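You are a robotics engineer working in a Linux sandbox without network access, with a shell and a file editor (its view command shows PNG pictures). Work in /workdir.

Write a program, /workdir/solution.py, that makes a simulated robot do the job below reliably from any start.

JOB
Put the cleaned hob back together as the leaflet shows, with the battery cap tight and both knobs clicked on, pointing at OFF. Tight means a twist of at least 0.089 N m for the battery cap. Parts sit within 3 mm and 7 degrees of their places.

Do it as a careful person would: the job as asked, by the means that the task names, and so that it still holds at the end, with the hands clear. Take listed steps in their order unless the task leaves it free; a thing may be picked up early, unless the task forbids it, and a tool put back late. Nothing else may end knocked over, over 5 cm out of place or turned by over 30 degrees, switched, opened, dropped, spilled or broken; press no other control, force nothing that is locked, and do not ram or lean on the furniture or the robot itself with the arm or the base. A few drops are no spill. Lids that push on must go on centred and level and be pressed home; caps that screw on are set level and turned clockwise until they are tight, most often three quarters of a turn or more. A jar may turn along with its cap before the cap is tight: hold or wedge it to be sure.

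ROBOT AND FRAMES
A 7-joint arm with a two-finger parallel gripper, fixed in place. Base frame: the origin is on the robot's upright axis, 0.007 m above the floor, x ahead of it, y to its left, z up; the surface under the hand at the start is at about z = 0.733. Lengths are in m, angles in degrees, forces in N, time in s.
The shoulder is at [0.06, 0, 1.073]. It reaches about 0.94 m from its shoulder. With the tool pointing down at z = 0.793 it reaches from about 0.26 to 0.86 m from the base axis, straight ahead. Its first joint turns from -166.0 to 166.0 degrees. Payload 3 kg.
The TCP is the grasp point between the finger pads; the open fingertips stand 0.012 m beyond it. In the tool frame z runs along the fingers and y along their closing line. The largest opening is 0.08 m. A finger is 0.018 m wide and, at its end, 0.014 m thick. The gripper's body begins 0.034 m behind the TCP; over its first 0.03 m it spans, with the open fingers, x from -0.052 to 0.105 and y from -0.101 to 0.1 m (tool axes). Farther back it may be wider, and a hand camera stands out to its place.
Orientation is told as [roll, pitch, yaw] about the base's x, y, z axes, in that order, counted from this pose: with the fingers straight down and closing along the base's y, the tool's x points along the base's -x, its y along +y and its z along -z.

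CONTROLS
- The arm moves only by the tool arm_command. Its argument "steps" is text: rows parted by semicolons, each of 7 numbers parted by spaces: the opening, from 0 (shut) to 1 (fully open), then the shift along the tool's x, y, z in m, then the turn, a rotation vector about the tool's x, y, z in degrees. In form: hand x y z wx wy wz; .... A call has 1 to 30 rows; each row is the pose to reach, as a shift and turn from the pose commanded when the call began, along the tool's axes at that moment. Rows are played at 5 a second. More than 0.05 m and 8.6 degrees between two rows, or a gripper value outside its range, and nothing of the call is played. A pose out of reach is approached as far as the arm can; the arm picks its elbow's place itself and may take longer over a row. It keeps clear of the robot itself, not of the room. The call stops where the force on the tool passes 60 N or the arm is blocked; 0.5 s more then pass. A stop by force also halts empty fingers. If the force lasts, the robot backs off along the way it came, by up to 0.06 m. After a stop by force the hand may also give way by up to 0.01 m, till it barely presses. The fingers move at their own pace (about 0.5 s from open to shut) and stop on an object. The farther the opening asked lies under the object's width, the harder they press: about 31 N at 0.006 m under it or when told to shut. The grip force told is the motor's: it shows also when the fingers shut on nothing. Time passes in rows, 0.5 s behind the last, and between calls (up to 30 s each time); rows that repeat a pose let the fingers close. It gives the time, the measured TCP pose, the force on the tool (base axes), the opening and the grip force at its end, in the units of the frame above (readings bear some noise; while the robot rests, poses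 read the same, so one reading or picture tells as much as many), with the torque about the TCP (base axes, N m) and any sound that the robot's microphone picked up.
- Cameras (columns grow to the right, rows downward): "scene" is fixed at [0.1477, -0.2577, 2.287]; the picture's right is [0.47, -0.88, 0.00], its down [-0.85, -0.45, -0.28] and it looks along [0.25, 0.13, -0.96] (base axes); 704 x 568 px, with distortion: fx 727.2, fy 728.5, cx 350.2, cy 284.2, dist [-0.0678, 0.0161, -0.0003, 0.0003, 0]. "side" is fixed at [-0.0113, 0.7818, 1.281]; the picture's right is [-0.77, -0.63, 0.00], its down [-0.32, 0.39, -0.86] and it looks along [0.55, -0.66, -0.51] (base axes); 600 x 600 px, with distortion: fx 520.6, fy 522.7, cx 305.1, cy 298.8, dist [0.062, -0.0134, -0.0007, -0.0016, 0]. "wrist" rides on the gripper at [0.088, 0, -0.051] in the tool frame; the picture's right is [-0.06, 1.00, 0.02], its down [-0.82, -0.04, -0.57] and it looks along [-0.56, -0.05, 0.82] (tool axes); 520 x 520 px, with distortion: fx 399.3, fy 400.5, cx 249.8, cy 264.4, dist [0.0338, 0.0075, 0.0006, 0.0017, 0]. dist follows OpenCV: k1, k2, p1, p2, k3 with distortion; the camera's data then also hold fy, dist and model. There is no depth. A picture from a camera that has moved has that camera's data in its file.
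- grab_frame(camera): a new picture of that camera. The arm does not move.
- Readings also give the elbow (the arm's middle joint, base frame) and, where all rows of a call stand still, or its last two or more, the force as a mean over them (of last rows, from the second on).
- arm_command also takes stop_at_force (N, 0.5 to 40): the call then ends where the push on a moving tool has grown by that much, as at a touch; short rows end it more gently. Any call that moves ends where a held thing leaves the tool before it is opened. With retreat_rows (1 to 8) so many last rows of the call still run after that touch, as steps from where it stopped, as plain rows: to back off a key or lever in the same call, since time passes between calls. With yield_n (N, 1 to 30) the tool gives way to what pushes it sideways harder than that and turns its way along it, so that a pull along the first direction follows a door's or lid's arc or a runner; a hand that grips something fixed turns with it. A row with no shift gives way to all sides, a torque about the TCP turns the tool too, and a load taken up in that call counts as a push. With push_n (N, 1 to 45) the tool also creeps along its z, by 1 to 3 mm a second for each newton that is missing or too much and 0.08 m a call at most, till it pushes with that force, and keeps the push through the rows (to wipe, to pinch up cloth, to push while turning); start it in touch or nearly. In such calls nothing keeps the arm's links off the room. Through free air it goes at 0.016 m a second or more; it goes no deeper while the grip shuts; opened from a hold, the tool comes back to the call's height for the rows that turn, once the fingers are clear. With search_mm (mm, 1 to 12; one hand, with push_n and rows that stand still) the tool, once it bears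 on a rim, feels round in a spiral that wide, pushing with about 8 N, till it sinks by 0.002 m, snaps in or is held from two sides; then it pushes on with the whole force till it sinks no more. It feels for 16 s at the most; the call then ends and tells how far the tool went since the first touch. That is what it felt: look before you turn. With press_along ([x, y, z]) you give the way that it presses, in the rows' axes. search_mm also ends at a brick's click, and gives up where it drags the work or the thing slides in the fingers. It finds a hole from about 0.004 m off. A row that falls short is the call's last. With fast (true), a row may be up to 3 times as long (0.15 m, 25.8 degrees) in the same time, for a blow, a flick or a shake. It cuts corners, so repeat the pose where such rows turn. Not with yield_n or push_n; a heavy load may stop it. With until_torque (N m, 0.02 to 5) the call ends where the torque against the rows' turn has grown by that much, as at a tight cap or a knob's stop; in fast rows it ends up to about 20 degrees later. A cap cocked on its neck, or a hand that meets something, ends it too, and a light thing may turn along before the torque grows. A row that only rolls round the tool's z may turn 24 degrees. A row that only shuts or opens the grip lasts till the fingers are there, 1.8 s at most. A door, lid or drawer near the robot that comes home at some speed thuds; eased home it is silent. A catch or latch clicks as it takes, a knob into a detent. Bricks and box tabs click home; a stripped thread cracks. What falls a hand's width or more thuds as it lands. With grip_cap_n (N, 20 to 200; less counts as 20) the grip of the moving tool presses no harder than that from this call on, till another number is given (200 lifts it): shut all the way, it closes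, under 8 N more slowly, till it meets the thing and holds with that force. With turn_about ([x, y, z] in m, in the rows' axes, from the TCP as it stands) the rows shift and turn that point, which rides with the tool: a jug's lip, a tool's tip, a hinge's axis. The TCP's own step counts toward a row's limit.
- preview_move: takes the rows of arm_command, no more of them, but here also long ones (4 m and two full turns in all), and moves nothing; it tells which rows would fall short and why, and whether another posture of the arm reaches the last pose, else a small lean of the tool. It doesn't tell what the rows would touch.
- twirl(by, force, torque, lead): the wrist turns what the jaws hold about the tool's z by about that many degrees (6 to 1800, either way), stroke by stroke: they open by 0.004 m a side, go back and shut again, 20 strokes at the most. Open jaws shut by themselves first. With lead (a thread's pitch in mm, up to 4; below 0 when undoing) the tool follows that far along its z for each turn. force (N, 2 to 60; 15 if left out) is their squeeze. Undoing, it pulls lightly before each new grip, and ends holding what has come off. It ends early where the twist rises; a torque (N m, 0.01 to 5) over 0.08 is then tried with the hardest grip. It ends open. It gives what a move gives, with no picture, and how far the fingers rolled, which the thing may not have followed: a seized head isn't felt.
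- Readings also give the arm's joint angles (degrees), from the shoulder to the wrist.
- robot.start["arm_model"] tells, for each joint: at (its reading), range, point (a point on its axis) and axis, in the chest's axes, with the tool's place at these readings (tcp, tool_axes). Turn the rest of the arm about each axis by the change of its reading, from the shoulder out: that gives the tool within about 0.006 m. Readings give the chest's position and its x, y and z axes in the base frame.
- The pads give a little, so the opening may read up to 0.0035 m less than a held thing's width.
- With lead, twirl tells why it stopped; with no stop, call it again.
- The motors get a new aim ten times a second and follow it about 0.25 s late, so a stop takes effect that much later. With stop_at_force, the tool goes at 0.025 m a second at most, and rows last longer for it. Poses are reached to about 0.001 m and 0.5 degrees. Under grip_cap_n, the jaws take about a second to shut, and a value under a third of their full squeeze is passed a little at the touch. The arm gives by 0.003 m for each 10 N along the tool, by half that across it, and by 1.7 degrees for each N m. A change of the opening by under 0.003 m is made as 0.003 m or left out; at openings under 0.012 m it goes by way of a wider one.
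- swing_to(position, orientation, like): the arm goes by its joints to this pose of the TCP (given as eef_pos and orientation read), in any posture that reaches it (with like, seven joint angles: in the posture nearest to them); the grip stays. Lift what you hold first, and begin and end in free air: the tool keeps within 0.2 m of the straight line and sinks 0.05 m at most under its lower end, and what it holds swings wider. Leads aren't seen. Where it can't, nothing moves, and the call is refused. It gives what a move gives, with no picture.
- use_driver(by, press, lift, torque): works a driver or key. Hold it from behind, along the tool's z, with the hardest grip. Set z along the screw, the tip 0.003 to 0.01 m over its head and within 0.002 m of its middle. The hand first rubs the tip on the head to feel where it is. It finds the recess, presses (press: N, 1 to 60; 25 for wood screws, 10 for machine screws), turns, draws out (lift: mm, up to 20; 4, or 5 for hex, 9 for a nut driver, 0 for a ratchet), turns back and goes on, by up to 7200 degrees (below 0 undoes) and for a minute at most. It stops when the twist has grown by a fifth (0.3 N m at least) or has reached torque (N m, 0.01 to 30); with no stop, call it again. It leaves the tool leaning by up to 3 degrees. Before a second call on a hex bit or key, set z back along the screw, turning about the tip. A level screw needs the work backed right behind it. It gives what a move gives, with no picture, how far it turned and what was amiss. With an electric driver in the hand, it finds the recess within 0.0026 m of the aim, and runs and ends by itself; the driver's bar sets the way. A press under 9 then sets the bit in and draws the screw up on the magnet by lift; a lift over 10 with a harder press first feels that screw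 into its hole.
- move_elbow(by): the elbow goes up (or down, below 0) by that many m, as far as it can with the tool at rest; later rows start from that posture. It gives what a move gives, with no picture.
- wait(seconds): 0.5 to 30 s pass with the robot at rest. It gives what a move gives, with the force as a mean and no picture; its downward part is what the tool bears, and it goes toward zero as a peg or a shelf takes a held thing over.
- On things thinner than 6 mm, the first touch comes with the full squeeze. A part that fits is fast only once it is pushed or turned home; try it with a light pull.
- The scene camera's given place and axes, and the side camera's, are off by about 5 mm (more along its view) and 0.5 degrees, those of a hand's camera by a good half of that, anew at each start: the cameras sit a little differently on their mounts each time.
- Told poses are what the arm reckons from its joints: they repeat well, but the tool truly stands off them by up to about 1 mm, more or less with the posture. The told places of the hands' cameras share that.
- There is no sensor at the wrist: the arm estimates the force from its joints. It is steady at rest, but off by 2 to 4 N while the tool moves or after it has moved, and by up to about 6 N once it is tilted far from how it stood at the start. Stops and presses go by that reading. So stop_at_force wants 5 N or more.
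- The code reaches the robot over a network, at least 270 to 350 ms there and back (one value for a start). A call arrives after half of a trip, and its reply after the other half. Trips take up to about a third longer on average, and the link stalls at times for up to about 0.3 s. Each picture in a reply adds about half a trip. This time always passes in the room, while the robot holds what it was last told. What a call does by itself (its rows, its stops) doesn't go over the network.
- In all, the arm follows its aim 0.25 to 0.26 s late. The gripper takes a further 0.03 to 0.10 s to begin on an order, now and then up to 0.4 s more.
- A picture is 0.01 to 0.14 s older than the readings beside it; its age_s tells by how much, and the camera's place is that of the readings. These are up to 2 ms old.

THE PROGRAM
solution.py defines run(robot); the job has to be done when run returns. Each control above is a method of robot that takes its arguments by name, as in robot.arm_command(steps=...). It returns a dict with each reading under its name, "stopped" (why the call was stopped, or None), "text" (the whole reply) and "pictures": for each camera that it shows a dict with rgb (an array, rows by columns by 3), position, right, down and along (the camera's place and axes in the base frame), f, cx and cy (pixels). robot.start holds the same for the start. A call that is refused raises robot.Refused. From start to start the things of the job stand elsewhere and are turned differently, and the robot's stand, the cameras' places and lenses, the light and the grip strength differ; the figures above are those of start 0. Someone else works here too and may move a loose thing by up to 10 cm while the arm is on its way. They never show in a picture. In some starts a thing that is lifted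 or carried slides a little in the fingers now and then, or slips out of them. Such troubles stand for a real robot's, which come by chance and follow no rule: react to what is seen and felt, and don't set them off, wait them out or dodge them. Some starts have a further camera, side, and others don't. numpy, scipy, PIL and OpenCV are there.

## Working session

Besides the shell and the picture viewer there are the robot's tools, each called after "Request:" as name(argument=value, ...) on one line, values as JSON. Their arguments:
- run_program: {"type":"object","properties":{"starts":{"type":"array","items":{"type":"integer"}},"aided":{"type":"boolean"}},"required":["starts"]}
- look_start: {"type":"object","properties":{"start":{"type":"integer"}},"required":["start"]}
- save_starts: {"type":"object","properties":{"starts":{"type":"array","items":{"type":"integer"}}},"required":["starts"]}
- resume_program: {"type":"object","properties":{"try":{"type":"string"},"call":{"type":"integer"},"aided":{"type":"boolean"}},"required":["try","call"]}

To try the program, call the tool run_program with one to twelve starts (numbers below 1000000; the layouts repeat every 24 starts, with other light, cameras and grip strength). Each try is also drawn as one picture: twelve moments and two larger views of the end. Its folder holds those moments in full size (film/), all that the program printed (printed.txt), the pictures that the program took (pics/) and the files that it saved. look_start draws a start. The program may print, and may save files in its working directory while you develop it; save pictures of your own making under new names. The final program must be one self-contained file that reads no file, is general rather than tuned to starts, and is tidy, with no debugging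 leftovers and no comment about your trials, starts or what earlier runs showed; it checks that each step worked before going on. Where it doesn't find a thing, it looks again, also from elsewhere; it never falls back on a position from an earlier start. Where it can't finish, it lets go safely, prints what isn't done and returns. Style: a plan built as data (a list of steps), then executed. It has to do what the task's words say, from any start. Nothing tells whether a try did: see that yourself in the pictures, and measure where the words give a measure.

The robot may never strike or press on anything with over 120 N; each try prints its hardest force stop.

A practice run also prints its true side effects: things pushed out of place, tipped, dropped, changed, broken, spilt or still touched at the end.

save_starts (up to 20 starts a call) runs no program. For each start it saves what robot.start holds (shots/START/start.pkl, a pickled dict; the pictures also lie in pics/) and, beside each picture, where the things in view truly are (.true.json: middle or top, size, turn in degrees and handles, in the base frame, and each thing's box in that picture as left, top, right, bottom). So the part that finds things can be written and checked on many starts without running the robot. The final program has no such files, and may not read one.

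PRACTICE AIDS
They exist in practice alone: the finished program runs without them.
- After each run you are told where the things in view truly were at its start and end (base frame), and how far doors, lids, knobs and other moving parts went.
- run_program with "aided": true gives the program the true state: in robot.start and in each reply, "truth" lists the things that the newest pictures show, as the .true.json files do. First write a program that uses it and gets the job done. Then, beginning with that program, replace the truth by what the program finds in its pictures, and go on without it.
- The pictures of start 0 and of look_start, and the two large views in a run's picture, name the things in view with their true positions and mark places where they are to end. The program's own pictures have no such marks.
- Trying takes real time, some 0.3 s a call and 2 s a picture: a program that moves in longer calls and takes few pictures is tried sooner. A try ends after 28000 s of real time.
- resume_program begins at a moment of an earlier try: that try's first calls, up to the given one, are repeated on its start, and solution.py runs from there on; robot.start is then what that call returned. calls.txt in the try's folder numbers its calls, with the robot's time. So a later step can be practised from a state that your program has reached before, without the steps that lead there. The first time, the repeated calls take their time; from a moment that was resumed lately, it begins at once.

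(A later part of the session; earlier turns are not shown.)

```bash
cd /workdir && cat src/parts.py src/fit.py
```

```text
# ---------------------------------------------------------------- the parts, in mm at full size

# Ranges of log red/green and log blue/green against the hob's white, and of log brightness against the ground.
PAINTS = {"black": ((-0.15, -0.17, -9), (0.15, 0.13, -0.3)), "grey": ((-0.08, -0.1, -0.4), (0.08, 0.1, 9)),
          "white": ((-0.16, -0.08, -0.15), (0.08, 0.2, 9)), "blue": ((-9, 0.08, -9), (0.06, 9, 0.2)),
          "brass": ((0.04, -9, -1.2), (0.45, -0.33, 9)), "green": ((-9, -0.6, -9), (0.08, -0.06, -0.15)),
          "red": ((0.5, -0.25, -9), (9, 9, 9))}
ALL_ROUND = range(0, 360, 5)


@dataclasses.dataclass(eq=False)
class Hold:
    """A way to pinch a part."""
    width: float
    tips: float             # the fingertips' height over the part's underside
    spare: float = 5        # room beside each open finger
    at: tuple = (0, 0)      # the pinch's offset from the part's axis, across and along the closing line
    yaws: tuple = ALL_ROUND
    roll: float = 0
    cost: float = 0

    def gap(self, scale, spare=None):
        return min(self.width * scale + (spare or self.spare) / 500, FULL_GAP)

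    def tool(self, scale, yaw, pitch):
        """The tool's pose in the part's frame."""
        sin, cos = np.sin(np.radians(pitch)), np.cos(np.radians(pitch))
        over_tips = np.array([max(0.012 * sin - 0.009 * cos, 0), 0, 0.012 * cos + 0.009 * abs(sin)])
        place = np.array([*self.at, self.tips]) * scale + turn("x", self.roll) @ over_tips
        return Pose(turn("z", yaw) @ place, facing(yaw, pitch, self.roll))


@dataclasses.dataclass(eq=False)
class Kind:
    """One kind of part. Its origin is the middle of its underside."""
    name: str
    radius: float
    layers: list            # groups of solids that stand out from each other in a picture
    rims: list              # round edges seen from above: (radius, height)
    paints: list            # (colour, points on the surface)
    holds: list
    entry: float            # how high over its seat it can first meet something
    mark: tuple = None      # what shows its turn: (points, 1 if light or -1 if dark)
    period: int = 0         # the turn after which it looks the same; 0 if it is round
    droop: float = 0        # how far it sags in the pinch, in degrees
    sink: float = 0         # how far it slides into its seat by itself, where the fingers can't follow

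    @property
    def solids(self):
        return [solid for layer in self.layers for solid in layer]

    @property
    def height(self):
        return max(solid.z[1] for solid in self.solids)

    @property
    def hull(self):
        return np.vstack([circle(self.radius, z) for z in (0, self.height)])


def bowl(name, hole):
    wall = [Tube(72, 12, 13.3, 70), Tube(70.5, 8, 12, 66), Tube(67.5, 1, 8, 63), Tube(64, 0, 1.3, hole)]
    return Kind(name, 72, [wall], rims=[(72, 13), (hole, 5)],
                paints=[("blue", circle(hole + 6, 1.3)), ("blue", circle(68, 12))],
                holds=[Hold(3.6, 6, at=(0, -68.3 * side), roll=14 * side) for side in (-1, 1)], entry=50, droop=17)


def head(name, radius):
    boss, notch = radius - 14.3, Block((-4, -radius, 14), (4, 8.5 - radius, 14.1))
    beside_notch = [yaw for yaw in ALL_ROUND if abs(wrap(yaw, 180)) >= 30]
    return Kind(name, radius, [[Tube(radius, 0, 14)], [Tube(boss, 14, 19)], [Tube(9.5, 19, 19.1)], [notch]],
                rims=[(radius, 13), (9.5, 19)], paints=[("grey", circle(radius - 5, 14)), ("grey", circle(12.5, 19))],
                holds=[Hold(2 * radius, 2.5, yaws=beside_notch), Hold(2 * boss, 14.7, 4, cost=60)], entry=23,
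                mark=(box((-2, 0, 2), (2 - radius, 5 - radius), (14,)), -1), period=360)


def ring(name, radius):
    bore = radius - 4.5
    return Kind(name, radius, [[Tube(radius, 0, 11.6, bore)], [Tube(radius, 11.6, 11.7, bore)]],
                rims=[(radius, 13), (bore, 13)], paints=[("brass", circle(radius - 2.2, 11.7))],
                holds=[Hold(2 * radius, 2.5)], entry=8)


def cap(name, radius):
    return Kind(name, radius, [[Tube(radius, 8, 15), Tube(radius - 5.7, 0, 8)]], rims=[(radius, 13)],
                paints=[("black", circle(radius - 2.5, 15)), ("black", circle(9, 15))],
                holds=[Hold(2 * radius, 8.7)], entry=9)


def support():
    solids = [Tube(3.75, 0, 21, at=at) for at in itertools.product((-LEG, LEG), repeat=2)]
    side = [((-87.75, 81.25, 20.5), (87.75, 87.75, 29.5)), ((-3.25, 28.5, 47.7), (3.25, 87.5, 56.8)),
            ((-3.25, 78.5, 29), (3.25, 87.5, 48))]
    solids += [Block(*level((0, 0, 0), yaw)(corners)) for yaw in range(0, 360, 90) for corners in side]
    return Kind("pan support", 124, [solids], rims=[], paints=[], entry=8, period=90,
                holds=[Hold(6.5, 44, 8, at=(x, 0), yaws=range(0, 360, 90)) for x in (-38, 38)])


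def knob():
    body = [Tube(18, 0, 8), Block((-5, -16.5, 7), (5, 16.5, 25.5))]
    stripe = box((0,), (6, 9, 12), (25.6,))
    return Kind("knob", 18, [body, [Block((-1.8, 3, 25.5), (1.8, 15, 25.6))]], rims=[(18, 5)],
                paints=[("black", circle(14, 8)), ("white", stripe)], entry=13, mark=(stripe, 1), period=360,
                holds=[Hold(10, 9.5, yaws=(90, 270)), Hold(36, 1.5, cost=15)])


WIDE_BOWL, NARROW_BOWL = bowl("wide-holed drip bowl", 40.7), bowl("narrow-holed drip bowl", 32.7)
LARGE_HEAD, SMALL_HEAD = head("large burner head", 38), head("small burner head", 30)
LARGE_RING, SMALL_RING = ring("large flame ring", 29.5), ring("small flame ring", 21.5)
LARGE_CAP, SMALL_CAP = cap("large burner cap", 29.7), cap("small burner cap", 21.7)
BATTERY = Kind("battery", 7, [[Tube(7, 0, 48.5)]], rims=[(7, 48)], holds=[Hold(14, 38, 8)], entry=37, sink=6,
               paints=[("white", circle(3, 48.5)), ("green", circle(7.1, 12))])
BATTERY_CAP = Kind("battery cap", 15, [[Tube(15, 0, 23)]], rims=[(15, 23)], paints=[("red", circle(11, 23))],
                   holds=[Hold(30, 7)], entry=16)
KNOB, SUPPORT = knob(), support()
# ---------------------------------------------------------------- fitting shapes to pictures

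def traced(view, layers, pose, scale):
    """The visible outline points of a shape's layers, with their pixels and picture normals."""
    eye = pose.inverse()(view.pose.p) / scale
    found = []
    for layer in layers:
        points, out = outline(layer, eye)
        others = [solid for other in layers if other is not layer for solid in other]
        clear = ~hidden(others, eye, points + 0.1 * out, far=0.996)
        found.append((points[clear], out[clear]))
    points, out = map(np.vstack, zip(*found))
    pixels = view.project(pose(points * scale))
    normals = unit(view.project(pose((points + 0.1 * out) * scale)) - pixels)
    shown = view.shows(pixels)
    return points[shown], pixels[shown], normals[shown]


def grain(image):
    """Edge directions as complex numbers at twice their angle, about 1 long at a clear edge."""
    logs = np.log(image + 12)
    slope = cv2.Sobel(logs, -1, 1, 0, scale=1 / 8) + 1j * cv2.Sobel(logs, -1, 0, 1, scale=1 / 8)
    doubled = (slope ** 2).sum(2)
    return doubled / (np.abs(doubled) + 0.07 ** 2)


def best_shift(view, pixels, normals, reach):
    """The shift in pixels that lays an outline best on the picture's edges."""
    field = np.pad(grain(view.smooth), reach)
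    total = np.zeros((2 * reach + 1,) * 2)
    for (u, v), (nx, ny) in zip(np.rint(pixels).astype(int), normals):
        total += (field[v:v + 2 * reach + 1, u:u + 2 * reach + 1] * complex(nx, -ny) ** 2).real
    return np.array(np.unravel_index(cv2.GaussianBlur(total, (0, 0), 1).argmax(), total.shape))[::-1] - reach


Fit = collections.namedtuple("Fit", "pose scale mount support points")


def fit(views, layers, pose, scale, spread, search=0, mount=None):
    """Fits a shape's outline to the views.

    spread tells how far these may be off: position (3, mm), turn (3, degrees), and then, if
    given, size (percent) and the camera's mount (3 mm, 3 degrees). Those at 0 are held.
    The result's support is the share of the outline that lies on an edge.
    """
    spread = np.pad(np.array(spread, float), (0, 13 - len(spread)))
    free = spread > 0

    def state(x):
        change = np.zeros(13)
        change[free] = x * spread[free]
        return (Pose(pose.p + change[:3] / 1000, rotvec(np.radians(change[3:6])) @ pose.R),
                scale * (1 + change[6] / 100),
                mount and mount @ Pose(change[7:10] / 1000, rotvec(np.radians(change[10:]))))

    def misses(x, matches):
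        where, size, fix = state(x)
        return np.concatenate([((view.project(where(points * size), fix and view.told @ fix) - edges)
                                * normals).sum(1) for view, points, edges, normals, _ in matches])

    x = np.zeros(free.sum())
    for round_, reach in enumerate((6, 4, 3, 2, 2)):
        where, size, fix = state(x)
        matches = []
        for view in views:
            if fix:
                view.pose = view.told @ fix
            points, pixels, normals = traced(view, layers, where, size)
            if len(points) < 12:
                continue
            if search and round_ == 0:
                pixels = pixels + best_shift(view, pixels, normals, search)
            offsets, contrast = view.find_edges(pixels, normals, reach)
            matches.append((view, points, pixels + offsets[:, None] * normals, normals, contrast))
        if not matches:
            return Fit(pose, scale, mount, 0.0, 0)
        contrast = np.concatenate([match[-1] for match in matches])
        weights = np.clip((contrast - 5) / 30, 0, 1)

        def residuals(x):
            off = misses(x, matches) / (reach / 4)
            return np.r_[0.5 * weights * np.sign(off) * np.sqrt(np.log1p(off ** 2)), x]

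        x = least_squares(residuals, x, max_nfev=12).x
    support = np.mean((np.abs(misses(x, matches)) < 1.0) & (contrast > 12))
    return Fit(*state(x), float(support), len(contrast))


# ---------------------------------------------------------------- finding the hob

class Grid:
    """Square cells over a level patch; rows run along y and columns along x."""

    def __init__(self, low, high, cell):
        self.low, self.cell = np.array(low[:2], float), cell
        self.xy = np.stack(np.meshgrid(*(np.arange(low[k], high[k], cell) for k in (0, 1))), -1)
        self.shape = self.xy.shape[:2]

    def index(self, points):
        column, row = np.moveaxis(np.rint((points[..., :2] - self.low) / self.cell).astype(int), -1, 0)
        return row.clip(0, self.shape[0] - 1), column.clip(0, self.shape[1] - 1)

    def picture(self, view, z):
        """The view laid out on the height z: the window that it covers, its colours, the cells it shows."""
        corners = view.on_level(np.array([[0, 0], [0, 1], [1, 0], [1, 1]]) * view.free.shape[::-1], z)
        rows, columns = (np.arange(k.min(), k.max() + 1) for k in self.index(corners))
        nodes = np.stack(np.meshgrid(*(np.arange(k[0] - 4.5, k[-1] + 12, 8) for k in (columns, rows))), -1)
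        pixels = view.project(np.dstack([self.low + nodes * self.cell, np.full(nodes.shape[:2], z)]))
        pixels = cv2.resize(pixels.astype(np.float32), None, fx=8, fy=8)[8:8 + len(rows), 8:8 + len(columns)]
        return (np.s_[rows[0]:rows[-1] + 1, columns[0]:columns[-1] + 1], view.colours(pixels),
                cv2.remap(view.free, pixels, None, cv2.INTER_NEAREST) > 0)


def peaks(score, least, spacing, most):
    rows, columns = np.nonzero((score == ndimage.maximum_filter(score, spacing)) & (score > least))
    best = np.argsort(-score[rows, columns])[:most]
    return rows[best], columns[best]


def dark_spots(view, z):
    """Where the view shows dark round spots of a socket's size, taken to lie at the height z."""
    middle = view.on_level(view.middle, z)
    grid = Grid(middle - 0.36, middle + 0.36, 0.001)
    window, image, shown = grid.picture(view, z)
    light = cv2.GaussianBlur(np.log(image.mean(2) + 10), (0, 0), 1.0)

    def toward(angle, radius):
        return np.roll(light, (round(radius * np.sin(angle)), round(radius * np.cos(angle))), (0, 1))

    score = np.min([toward(a, 14) - toward(a, 7) for a in np.radians(np.arange(0, 360, 30))], axis=0)
    return grid.xy[window][peaks(score * shown, 0.2, 21, 14)] @ [1, 1j]


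def find_hob(views):
    """The hob's rough pose and scale, from the pattern of its sockets and battery tube."""
    pattern = np.array([*SOCKETS, BATTERY_TUBE]) @ [1, 1j]
    spots = [dark_spots(view, USUAL_PLATE_HEIGHT) for view in views]
    pooled = np.concatenate(spots)
    best = None
    for a, b in (pair for seen in spots for pair in itertools.combinations(seen, 2)):
        for m, n in itertools.permutations(pattern, 2):
            factor = (a - b) / (m - n)
            if abs(m - n) < 120 or not 0.00085 < abs(factor) < 0.00112:
                continue
            origin = a - factor * m
            off = np.abs(origin + factor * pattern[:, None] - pooled)
            met = off.min(1) < 0.012
            score = met.sum() + 0.1 * np.exp(-(off / 0.008) ** 2).sum()
            if met[-1] and met.sum() >= 7 and (best is None or score > best[0]):
                yaw = np.degrees(np.angle(factor))
                best = score, level([origin.real, origin.imag, USUAL_PLATE_HEIGHT], yaw), abs(factor)
    return best and best[1:]
```

```bash
cd /workdir && cat src/scene.py src/job.py
```

```text
# ---------------------------------------------------------------- what the robot knows

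FREE_HEIGHT = 1.11
WITH_MOUNT = [15, 15, 15, 0, 0, 3, 4, 4, 4, 6, 0.5, 0.5, 0.5]


class Setback(Exception):
    """Something didn't go as it should."""


@dataclasses.dataclass(eq=False)
class Part:
    kind: Kind
    pose: Pose
    seat: Pose = None       # its place in the hob's frame, once it is there
    misses: list = dataclasses.field(default_factory=list)      # tool poses at which taking it failed


class Scene:
    """Looks with the wrist camera, and keeps where the hob, the parts and all else are."""

    def __init__(self, arm, kinds):
        self.arm, self.wanted = arm, collections.Counter(kinds)
        self.mount, self.parts, self.hob = Pose(), [], None
        self.camera = arm.pose.inverse() @ self.look().told

    def look(self):
        view = View(self.arm.call("grab_frame", camera="wrist")["pictures"]["wrist"], self.mount)
        return view.behind(*map(self.arm.pose, fingers(self.arm.opening)))

    def station(self, point, axes, distance=0.0):
        """The tool pose that has the camera look at a point from a distance."""
        return Pose(point - axes @ self.camera([0, 0, distance]), axes)

    def near_stations(self, shift=0):
        return [self.station(around(a, 0.36, 1.22), facing(a, 24)) for a in np.linspace(-50, 85, 6) + shift]

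    def far_stations(self, shift=0):
        return [self.station(around(a, 0.77, 1.22), facing(a + 180, 38))
                for a in azimuth(self.hob.p) + np.linspace(-60, 60, 13) + shift]

    def rise(self):
        """Takes the hand straight up into free air, drawing it in where it reaches far."""
        here = self.arm.aim
        if here.p[2] < FREE_HEIGHT - 0.005:
            inner = Pose(around(azimuth(here.p), min(apart(here.p, SHOULDER), 0.62), FREE_HEIGHT), here.R)
            self.arm.move(here.at_height(max(here.p[2], 0.95)), inner)

    def tour(self, stations):
        """Pictures from tool poses that lie high over everything."""
        self.arm.gap = FULL_GAP
        self.rise()
        views = []
        for station in stations:
            self.arm.swing(station)
            views.append(self.look())
        return views

    def survey(self, shift):
        """Finds the hob, calibrates the camera on it, then finds the parts and what else stands about."""
        views = self.tour(self.near_stations(shift))
        rough = find_hob(views)
        if not rough:
            raise Setback("the hob is not in sight")
        close, middle = [], rough[0].p
        self.arm.swing(Pose(middle, facing(azimuth(middle))).at_height(FREE_HEIGHT))
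        for turned, pitch, distance in ((0, 25, 0.28), (-80, 12, 0.25), (0, -12, 0.24), (85, 12, 0.25), (170, 20, 0.25)):
            self.arm.move(self.station(middle, facing(azimuth(middle) + turned, pitch), distance))
            close.append(self.look())
        found = fit(close, [HOB_MARKS], *rough, WITH_MOUNT, search=25, mount=self.mount)
        found = fit(close + views, [HOB_MARKS], found.pose, found.scale, WITH_MOUNT, mount=found.mount)
        if found.support < 0.7:
            raise Setback("the hob can't be made out")
        self.hob, self.scale, self.mount = found.pose, found.scale, found.mount
        self.plate, self.table = (self.hob.p[2] + z * self.scale for z in BODY.z[::-1])
        self.white = usual_colour(close, self.hob, self.scale, box(range(-200, 201, 50), (-130, -70, 0, 90), (0,)))
        views += self.tour(self.far_stations(shift))
        self.add_missing(views, *TABLE_AREA, self.table)
        self.map_the_rest(self.around_hob(views))

    def around_hob(self, views):
        return [view.behind(self.hob(box(*BODY.corners.T) * self.scale)) for view in views]

    def map_the_rest(self, views):
        points = raised_points(views, self.table)
        for part in self.parts:
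            points = points[squared(points[:, :2] - part.pose.p[:2]) > ((part.kind.radius + 15) * self.scale) ** 2]
        points = np.vstack([points, leaflet_points(points, self.table)])
        self.heights = np.full(Room.grid.shape, self.table, np.float32)
        np.maximum.at(self.heights, Room.grid.index(points), points[:, 2])
        self.heights = cv2.morphologyEx(self.heights, cv2.MORPH_CLOSE, np.ones((7, 7)))

    def room(self, without=None):
        heights = self.heights.copy()
        Room.stamp(heights, HOB_SOLIDS, self.hob, self.scale, 265)
        for part in self.parts:
            if part is not without:
                Room.stamp(heights, part.kind.solids, self.hob @ part.seat if part.seat else part.pose,
                           self.scale, part.kind.radius)
        return Room(heights)

    def missing(self):
        return self.wanted - collections.Counter(part.kind for part in self.parts)

    def add_missing(self, views, low, high, floor):
        """Takes note of the missing parts that the views show standing at this height."""
        finder = Finder(self.around_hob(views) if floor < self.plate else views, low, high, floor, self.scale, self.white)
        found = [(result, kind) for kind in self.missing() for result in finder.find(kind)]
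        for result, kind in sorted(found, key=lambda pair: -pair[0].support):
            if self.missing()[kind] and all(apart(part.pose.p, result.pose.p) > 0.015 for part in self.parts
                                            if part.kind is kind or not part.seat):
                self.parts.append(Part(kind, result.pose))

    def search(self, near=None, shift=0):
        """Looks for missing parts around a point, or everywhere."""
        stations = self.near_stations(shift) + self.far_stations(shift)[::-1]
        area = TABLE_AREA
        if near is not None:
            nearest = sorted(stations, key=lambda tool: apart((tool @ self.camera)([0, 0, 0.48]), near))[:3]
            stations, area = [tool for tool in stations if tool in nearest], (near - 0.25, near + 0.25)
        views = self.tour(stations)
        for floor in (self.table, self.plate):
            self.add_missing(views, *area, floor)

    def lose(self, part):
        self.parts.remove(part)
        self.search(part.pose.p)

    def measure(self, part, views, spread, search=0):
        """Corrects a part's pose by the views; tells whether it is there."""
        spread = [*spread[:5], spread[5] * bool(part.kind.period)]
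        results = [fit(views, part.kind.layers, part.pose, self.scale, spread, reach) for reach in {0, search}]
        best = max(results, key=lambda result: result.support)
        if best.support > 0.45:
            part.pose = best.pose
        return best.support > 0.45

    def track_hob(self, views):
        """Follows the hob, which stands loose; tells whether it is about where it was."""
        marks = [mark for mark in HOB_MARKS
                 if all(apart(mark.at * self.scale, part.seat.p) > 0.005 for part in self.parts if part.seat)]
        found = fit(views, [marks], self.hob.at_height(self.plate), self.scale, [1.5, 1.5, 0.7, 0, 0, 0.3])
        if found.points > 60 and found.support > 0.55:
            self.hob = found.pose
        return found.points <= 60 or found.support > 0.55
# ---------------------------------------------------------------- handling the parts

PITCHES = (0, 5, -5, 10, -10, 15, 20, 25, 30, 35, 40, 45, 50)
HOVER = 0.09
TOUCH = 7
NUDGES = [(0, 0), (0, 0), (1.2, 0), (-1.2, 0), (0, 1.2), (0, -1.2), (2.2, 0), (-2.2, 0)]
TIGHT = 0.15
HARDEST_PUSH = 48

Way = collections.namedtuple("Way", "cost hold grasp place")


class Fitter:
    """Carries out the steps of the plan."""

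    def __init__(self, robot, kinds):
        self.arm = Arm(robot)
        self.scene = Scene(self.arm, kinds)
        self.placed = {}

    def go(self, *goals, **options):
        if not self.arm.move(*goals, **options):
            raise Setback(f"the arm stopped: {self.arm.reading['stopped'] or 'out of reach'}")

    def approach(self, goal):
        """Takes the empty hand to a pose over a part."""
        self.arm.gap = FULL_GAP
        self.scene.rise()
        self.arm.swing(Pose(around(azimuth(goal.p), np.clip(apart(goal.p, SHOULDER), 0.45, 0.62), FREE_HEIGHT), goal.R))
        self.go(*self.scene.room().route(self.arm.aim, goal, np.vstack(fingers(FULL_GAP))))

    def choose(self, part, places):
        """The easiest way to take a part to one of the places: (extra cost, pose in the hob's frame)."""
        scene, kind, room = self.scene, part.kind, self.scene.room(part)
        best = Way(1000, None, None, None)
        for pitch, hold in itertools.product(PITCHES, kind.holds):
            base = hold.cost + 0.6 * abs(pitch)
            if base >= best.cost or hold.width * scene.scale > FULL_GAP - 0.002:
                continue
            taking, leaving = (skin(fingers(hold.gap(scene.scale, spare)), 0.003) for spare in (hold.spare, 3))
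            grasps = {yaw: hold.tool(scene.scale, yaw, pitch) for yaw in hold.yaws}
            arrivals = {}
            for yaw, grasp in grasps.items():
                tool = part.pose @ grasp
                cost = base + room.cost(tool, taking) + 40 * sum(np.trace(tool.R.T @ miss.R) > 2.8 for miss in part.misses)
                for (extra, place), turned in itertools.product(places, range(0, 360, kind.period or 15)):
                    if cost + extra < best.cost:
                        key, turned_place = (place, (yaw + turned) % 360), place @ level((0, 0, 0), turned)
                        if key not in arrivals:
                            arrivals[key] = room.cost(scene.hob @ turned_place @ grasp, leaving)
                        if cost + extra + arrivals[key] < best.cost:
                            best = Way(cost + extra + arrivals[key], hold, grasp, turned_place)
        if best.hold is None:
            raise Setback(f"the hand can't get at the {kind.name}")
        return best

    def pinch(self, part, hold, grasp):
        """Looks closely at a part, lowers the fingers around it and shuts them."""
        arm, scene, kind = self.arm, self.scene, part.kind
        expected = part.pose
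        self.approach((part.pose @ grasp).shifted(HOVER * UP))
        views = [scene.look()]
        if not scene.measure(part, views, [5, 5, 0, 0, 0, 4], search=20):
            scene.lose(part)
            raise Setback(f"the {kind.name} is no longer where it was")
        if apart(expected.p, part.pose.p) > 0.006:
            raise Setback(f"the {kind.name} has shifted")
        arm.grip(hold.gap(scene.scale))
        clear = ((kind.height - hold.tips) * scene.scale + 0.008) * UP
        self.go((part.pose @ grasp).shifted(clear + 0.012 * UP), step=0.01, stop_at_force=TOUCH + 2)
        if not scene.measure(part, views + [scene.look()], [2, 2, 0.7, 0, 0, 3]):
            scene.lose(part)
            raise Setback(f"the {kind.name} is no longer where it was")
        tool = part.pose @ grasp
        part.misses.append(tool)
        self.go(tool.shifted(clear), step=0.005)
        self.go(tool, step=0.0025, stop_at_force=TOUCH)
        if not -0.004 < arm.grip(0) - hold.width * scene.scale < 0.004 or arm.opening < 0.0008:
            raise Setback(f"the fingers missed the {kind.name}")
        part.misses.pop()

    def let_go(self, hold):
        self.arm.grip(max(hold.gap(self.scene.scale, 3), 0.014))
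        self.arm.move(self.arm.aim.shifted(0.025 * UP), step=0.006)
        self.arm.move(self.arm.aim.shifted((HOVER - 0.025) * UP))

    def in_hand(self, part, held, view):
        """The part's pose in the tool frame, corrected if the view shows that it has slid."""
        view = copy.copy(view)
        view.pose = self.scene.camera @ self.scene.mount
        sag = 4 if part.kind.droop else 0
        found = max((fit([view], part.kind.layers, held, self.scene.scale, [4, sag / 4, 4, sag, 6, 0], reach)
                     for reach in (0, 30)), key=lambda result: result.support)
        change = held.inverse() @ found.pose
        slid = np.linalg.norm(change.p) > 0.0012 or change.tilt > 2
        return found.pose if slid and found.support > 0.45 else held

    def carry(self, part, way):
        """Lifts the pinched part, takes it to its place and lowers it there."""
        arm, scene, kind = self.arm, self.scene, part.kind
        held = arm.pose.inverse() @ part.pose
        held.p[1] = way.grasp.inverse().p[1]
        pads = Pose((0, 0, 0.008))
        held = pads @ Pose(R=turn("x", kind.droop * np.sign(held.p[1]))) @ pads.inverse() @ held
        entry = (kind.entry * scene.scale + 0.003) * UP
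        hull = kind.hull * scene.scale
        self.go(arm.aim.shifted(0.02 * UP), step=0.007)
        over = (scene.hob @ way.place @ way.grasp).shifted(entry + 0.035 * UP)
        self.go(*scene.room(part).route(arm.aim, over, np.vstack([held(hull), *fingers(arm.opening)])), step=0.025)
        for nudge in NUDGES:
            view = scene.look()
            held = self.in_hand(part, held, view)
            if not scene.track_hob([view if kind is SUPPORT else view.behind((arm.pose @ held)(hull))]):
                raise Setback("the hob has moved")
            resting = held
            if kind.droop:
                sag = Rotation.align_vectors(way.grasp.R[2], held.R[:, 2])[0].as_matrix()
                resting = pads @ Pose(R=sag) @ pads.inverse() @ held
            goal = scene.hob @ way.place @ resting.inverse()
            goal = goal.shifted(turn("z", goal.yaw) @ [*nudge, 0] / 1000)
            self.go(goal.shifted(entry), step=0.01)
            arm.move(goal, step=0.0025, stop_at_force=TOUCH)
            if arm.pose.p[2] - goal.p[2] < 0.0028:
                return
            self.go(goal.shifted(entry + 0.035 * UP), step=0.01)
        raise Setback(f"the {kind.name} doesn't go into its seat")

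    def inspect(self, part, place):
        """Looks at a part from two sides; tells whether it sits at a place in the hob's frame."""
        arm, scene = self.arm, self.scene
        arm.grip(FULL_GAP)
        views = [scene.look()]
        turned = twist(arm.aim) + (75 if twist(arm.aim) < TWIST_MIDDLE else -75)
        part.pose = scene.hob @ place
        side = scene.station(part.pose.p, facing(azimuth(part.pose.p) + turned), 0.17 + part.kind.radius / 1000)
        self.go(*scene.room().route(arm.aim, side.at_height(max(side.p[2], scene.plate + 0.1)), np.vstack(fingers(FULL_GAP))))
        views.append(scene.look())
        scene.track_hob(views)
        if not scene.measure(part, views, [3, 3, 3, 4, 4, 4], search=20):
            scene.lose(part)
            return False
        off = (scene.hob @ place).inverse() @ part.pose
        return (np.hypot(*off.p[:2]) < 0.0024 and abs(off.p[2]) < 0.002 and off.tilt < 4
                and abs(wrap(off.yaw, part.kind.period or 1)) < 4)

    def survey(self, step, attempt):
        self.scene.survey(shift=7 * attempt)

    def seat(self, step, attempt):
        scene, kind = self.scene, step.kind
        seat = Pose(np.array([*step.at, step.height]) * scene.scale)
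        if all(part.seat for part in scene.parts if part.kind is kind):
            scene.search(shift=3 * attempt)
        loose = [part for part in scene.parts if part.kind is kind and not part.seat]
        if not loose:
            raise Setback(f"the {kind.name} is not in sight")
        part = min(loose, key=lambda part: apart(part.pose.p, (scene.hob @ seat).p))
        places = [(0, seat.shifted(kind.sink * scene.scale * UP))]
        if kind.radius < 40 and part.pose.p[2] < scene.plate - 0.04:
            places += [(25, Pose(np.array(place) * scene.scale, turn("z", yaw))) for place in SPARE_PLACES
                       for yaw in range(0, kind.period or 1, 45)]
        way = self.choose(part, places)
        self.pinch(part, way.hold, way.grasp)
        self.carry(part, way)
        self.let_go(way.hold)
        if not self.inspect(part, way.place.shifted(-kind.sink * scene.scale * UP)):
            raise Setback(f"the {kind.name} doesn't sit right")
        if apart(way.place.p, seat.p) > 0.01:
            return self.seat(step, attempt)
        part.seat = way.place.at_height(seat.p[2])
        self.placed[kind, step.at] = part

    def tighten(self, step, attempt):
        arm, part = self.arm, self.placed[step.kind, step.at]
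        hold = part.kind.holds[0]
        part.pose = level(part.pose.p)
        self.pinch(part, hold, hold.tool(self.scene.scale, azimuth(part.pose.p) + 150, 0))
        arm.play([arm.aim] * 2 + [arm.aim @ level((0, 0, 0), 12 * k) for k in range(1, 19)], push_n=5, until_torque=TIGHT)
        arm.call("twirl", by=1080, force=20, torque=TIGHT, lead=2.2)
        arm.aim, tight = arm.pose, arm.told("rose to the torque")
        self.let_go(hold)
        if not (self.inspect(part, part.seat.at_height(step.height * self.scene.scale)) and tight):
            raise Setback("the battery cap is not tight")

    def press(self, step, attempt):
        arm, scene, part = self.arm, self.scene, self.placed[step.kind, step.at]
        hold = part.kind.holds[0]
        part.pose = scene.hob @ part.seat
        grasp = min((hold.tool(scene.scale, yaw, 0) for yaw in hold.yaws),
                    key=lambda grasp: abs(twist(part.pose @ grasp) - TWIST_MIDDLE))
        self.pinch(part, hold, grasp)
        start, rest, heard = arm.aim, arm.force, len(arm.sounds)
        push = np.zeros(3)
        while "snap" not in arm.sounds[heard:] and push[2] < HARDEST_PUSH and start.p[2] - arm.aim.p[2] < 0.025:
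            arm.play([arm.aim.shifted([push[0] / 1e4, push[1] / 1e4, -0.0015])] * 2)
            push = arm.force - rest
        arm.move(arm.pose.shifted(-0.001 * UP), step=0.003)
        self.let_go(hold)
        if not (self.inspect(part, part.seat.at_height(step.height * scene.scale)) and "snap" in arm.sounds[heard:]):
            raise Setback("the knob has not clicked on")


# ---------------------------------------------------------------- the plan

Step = collections.namedtuple("Step", "action kind at height", defaults=(None, None, 0))

PLAN = [
    Step("survey"),
    Step("seat", WIDE_BOWL, LEFT_BURNER, 0), Step("seat", NARROW_BOWL, RIGHT_BURNER, 0),
    Step("seat", LARGE_HEAD, LEFT_BURNER, 5), Step("seat", SMALL_HEAD, RIGHT_BURNER, 5),
    Step("seat", LARGE_RING, LEFT_BURNER, 19), Step("seat", SMALL_RING, RIGHT_BURNER, 19),
    Step("seat", LARGE_CAP, LEFT_BURNER, 22.7), Step("seat", SMALL_CAP, RIGHT_BURNER, 22.7),
    Step("seat", BATTERY, BATTERY_TUBE, -30),
    Step("seat", BATTERY_CAP, BATTERY_TUBE, 6.3), Step("tighten", BATTERY_CAP, BATTERY_TUBE, 2),
    Step("seat", KNOB, LEFT_SPINDLE, 3.3), Step("press", KNOB, LEFT_SPINDLE, 2),
    Step("seat", KNOB, RIGHT_SPINDLE, 3.3), Step("press", KNOB, RIGHT_SPINDLE, 2),
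    Step("seat", SUPPORT, LEFT_BURNER, 0), Step("seat", SUPPORT, RIGHT_BURNER, 0),
]
ATTEMPTS = 3


def run(robot):
    fitter = Fitter(robot, [step.kind for step in PLAN if step.action == "seat"])
    for step in PLAN:
        for attempt in range(ATTEMPTS):
            try:
                getattr(fitter, step.action)(step, attempt)
                break
            except Setback as setback:
                print(setback)
                if fitter.arm.gap == 0 and fitter.arm.opening > 0.001:
                    return
                fitter.arm.move(fitter.arm.aim.shifted(0.05 * UP))
        else:
            break
    fitter.scene.rise()
```

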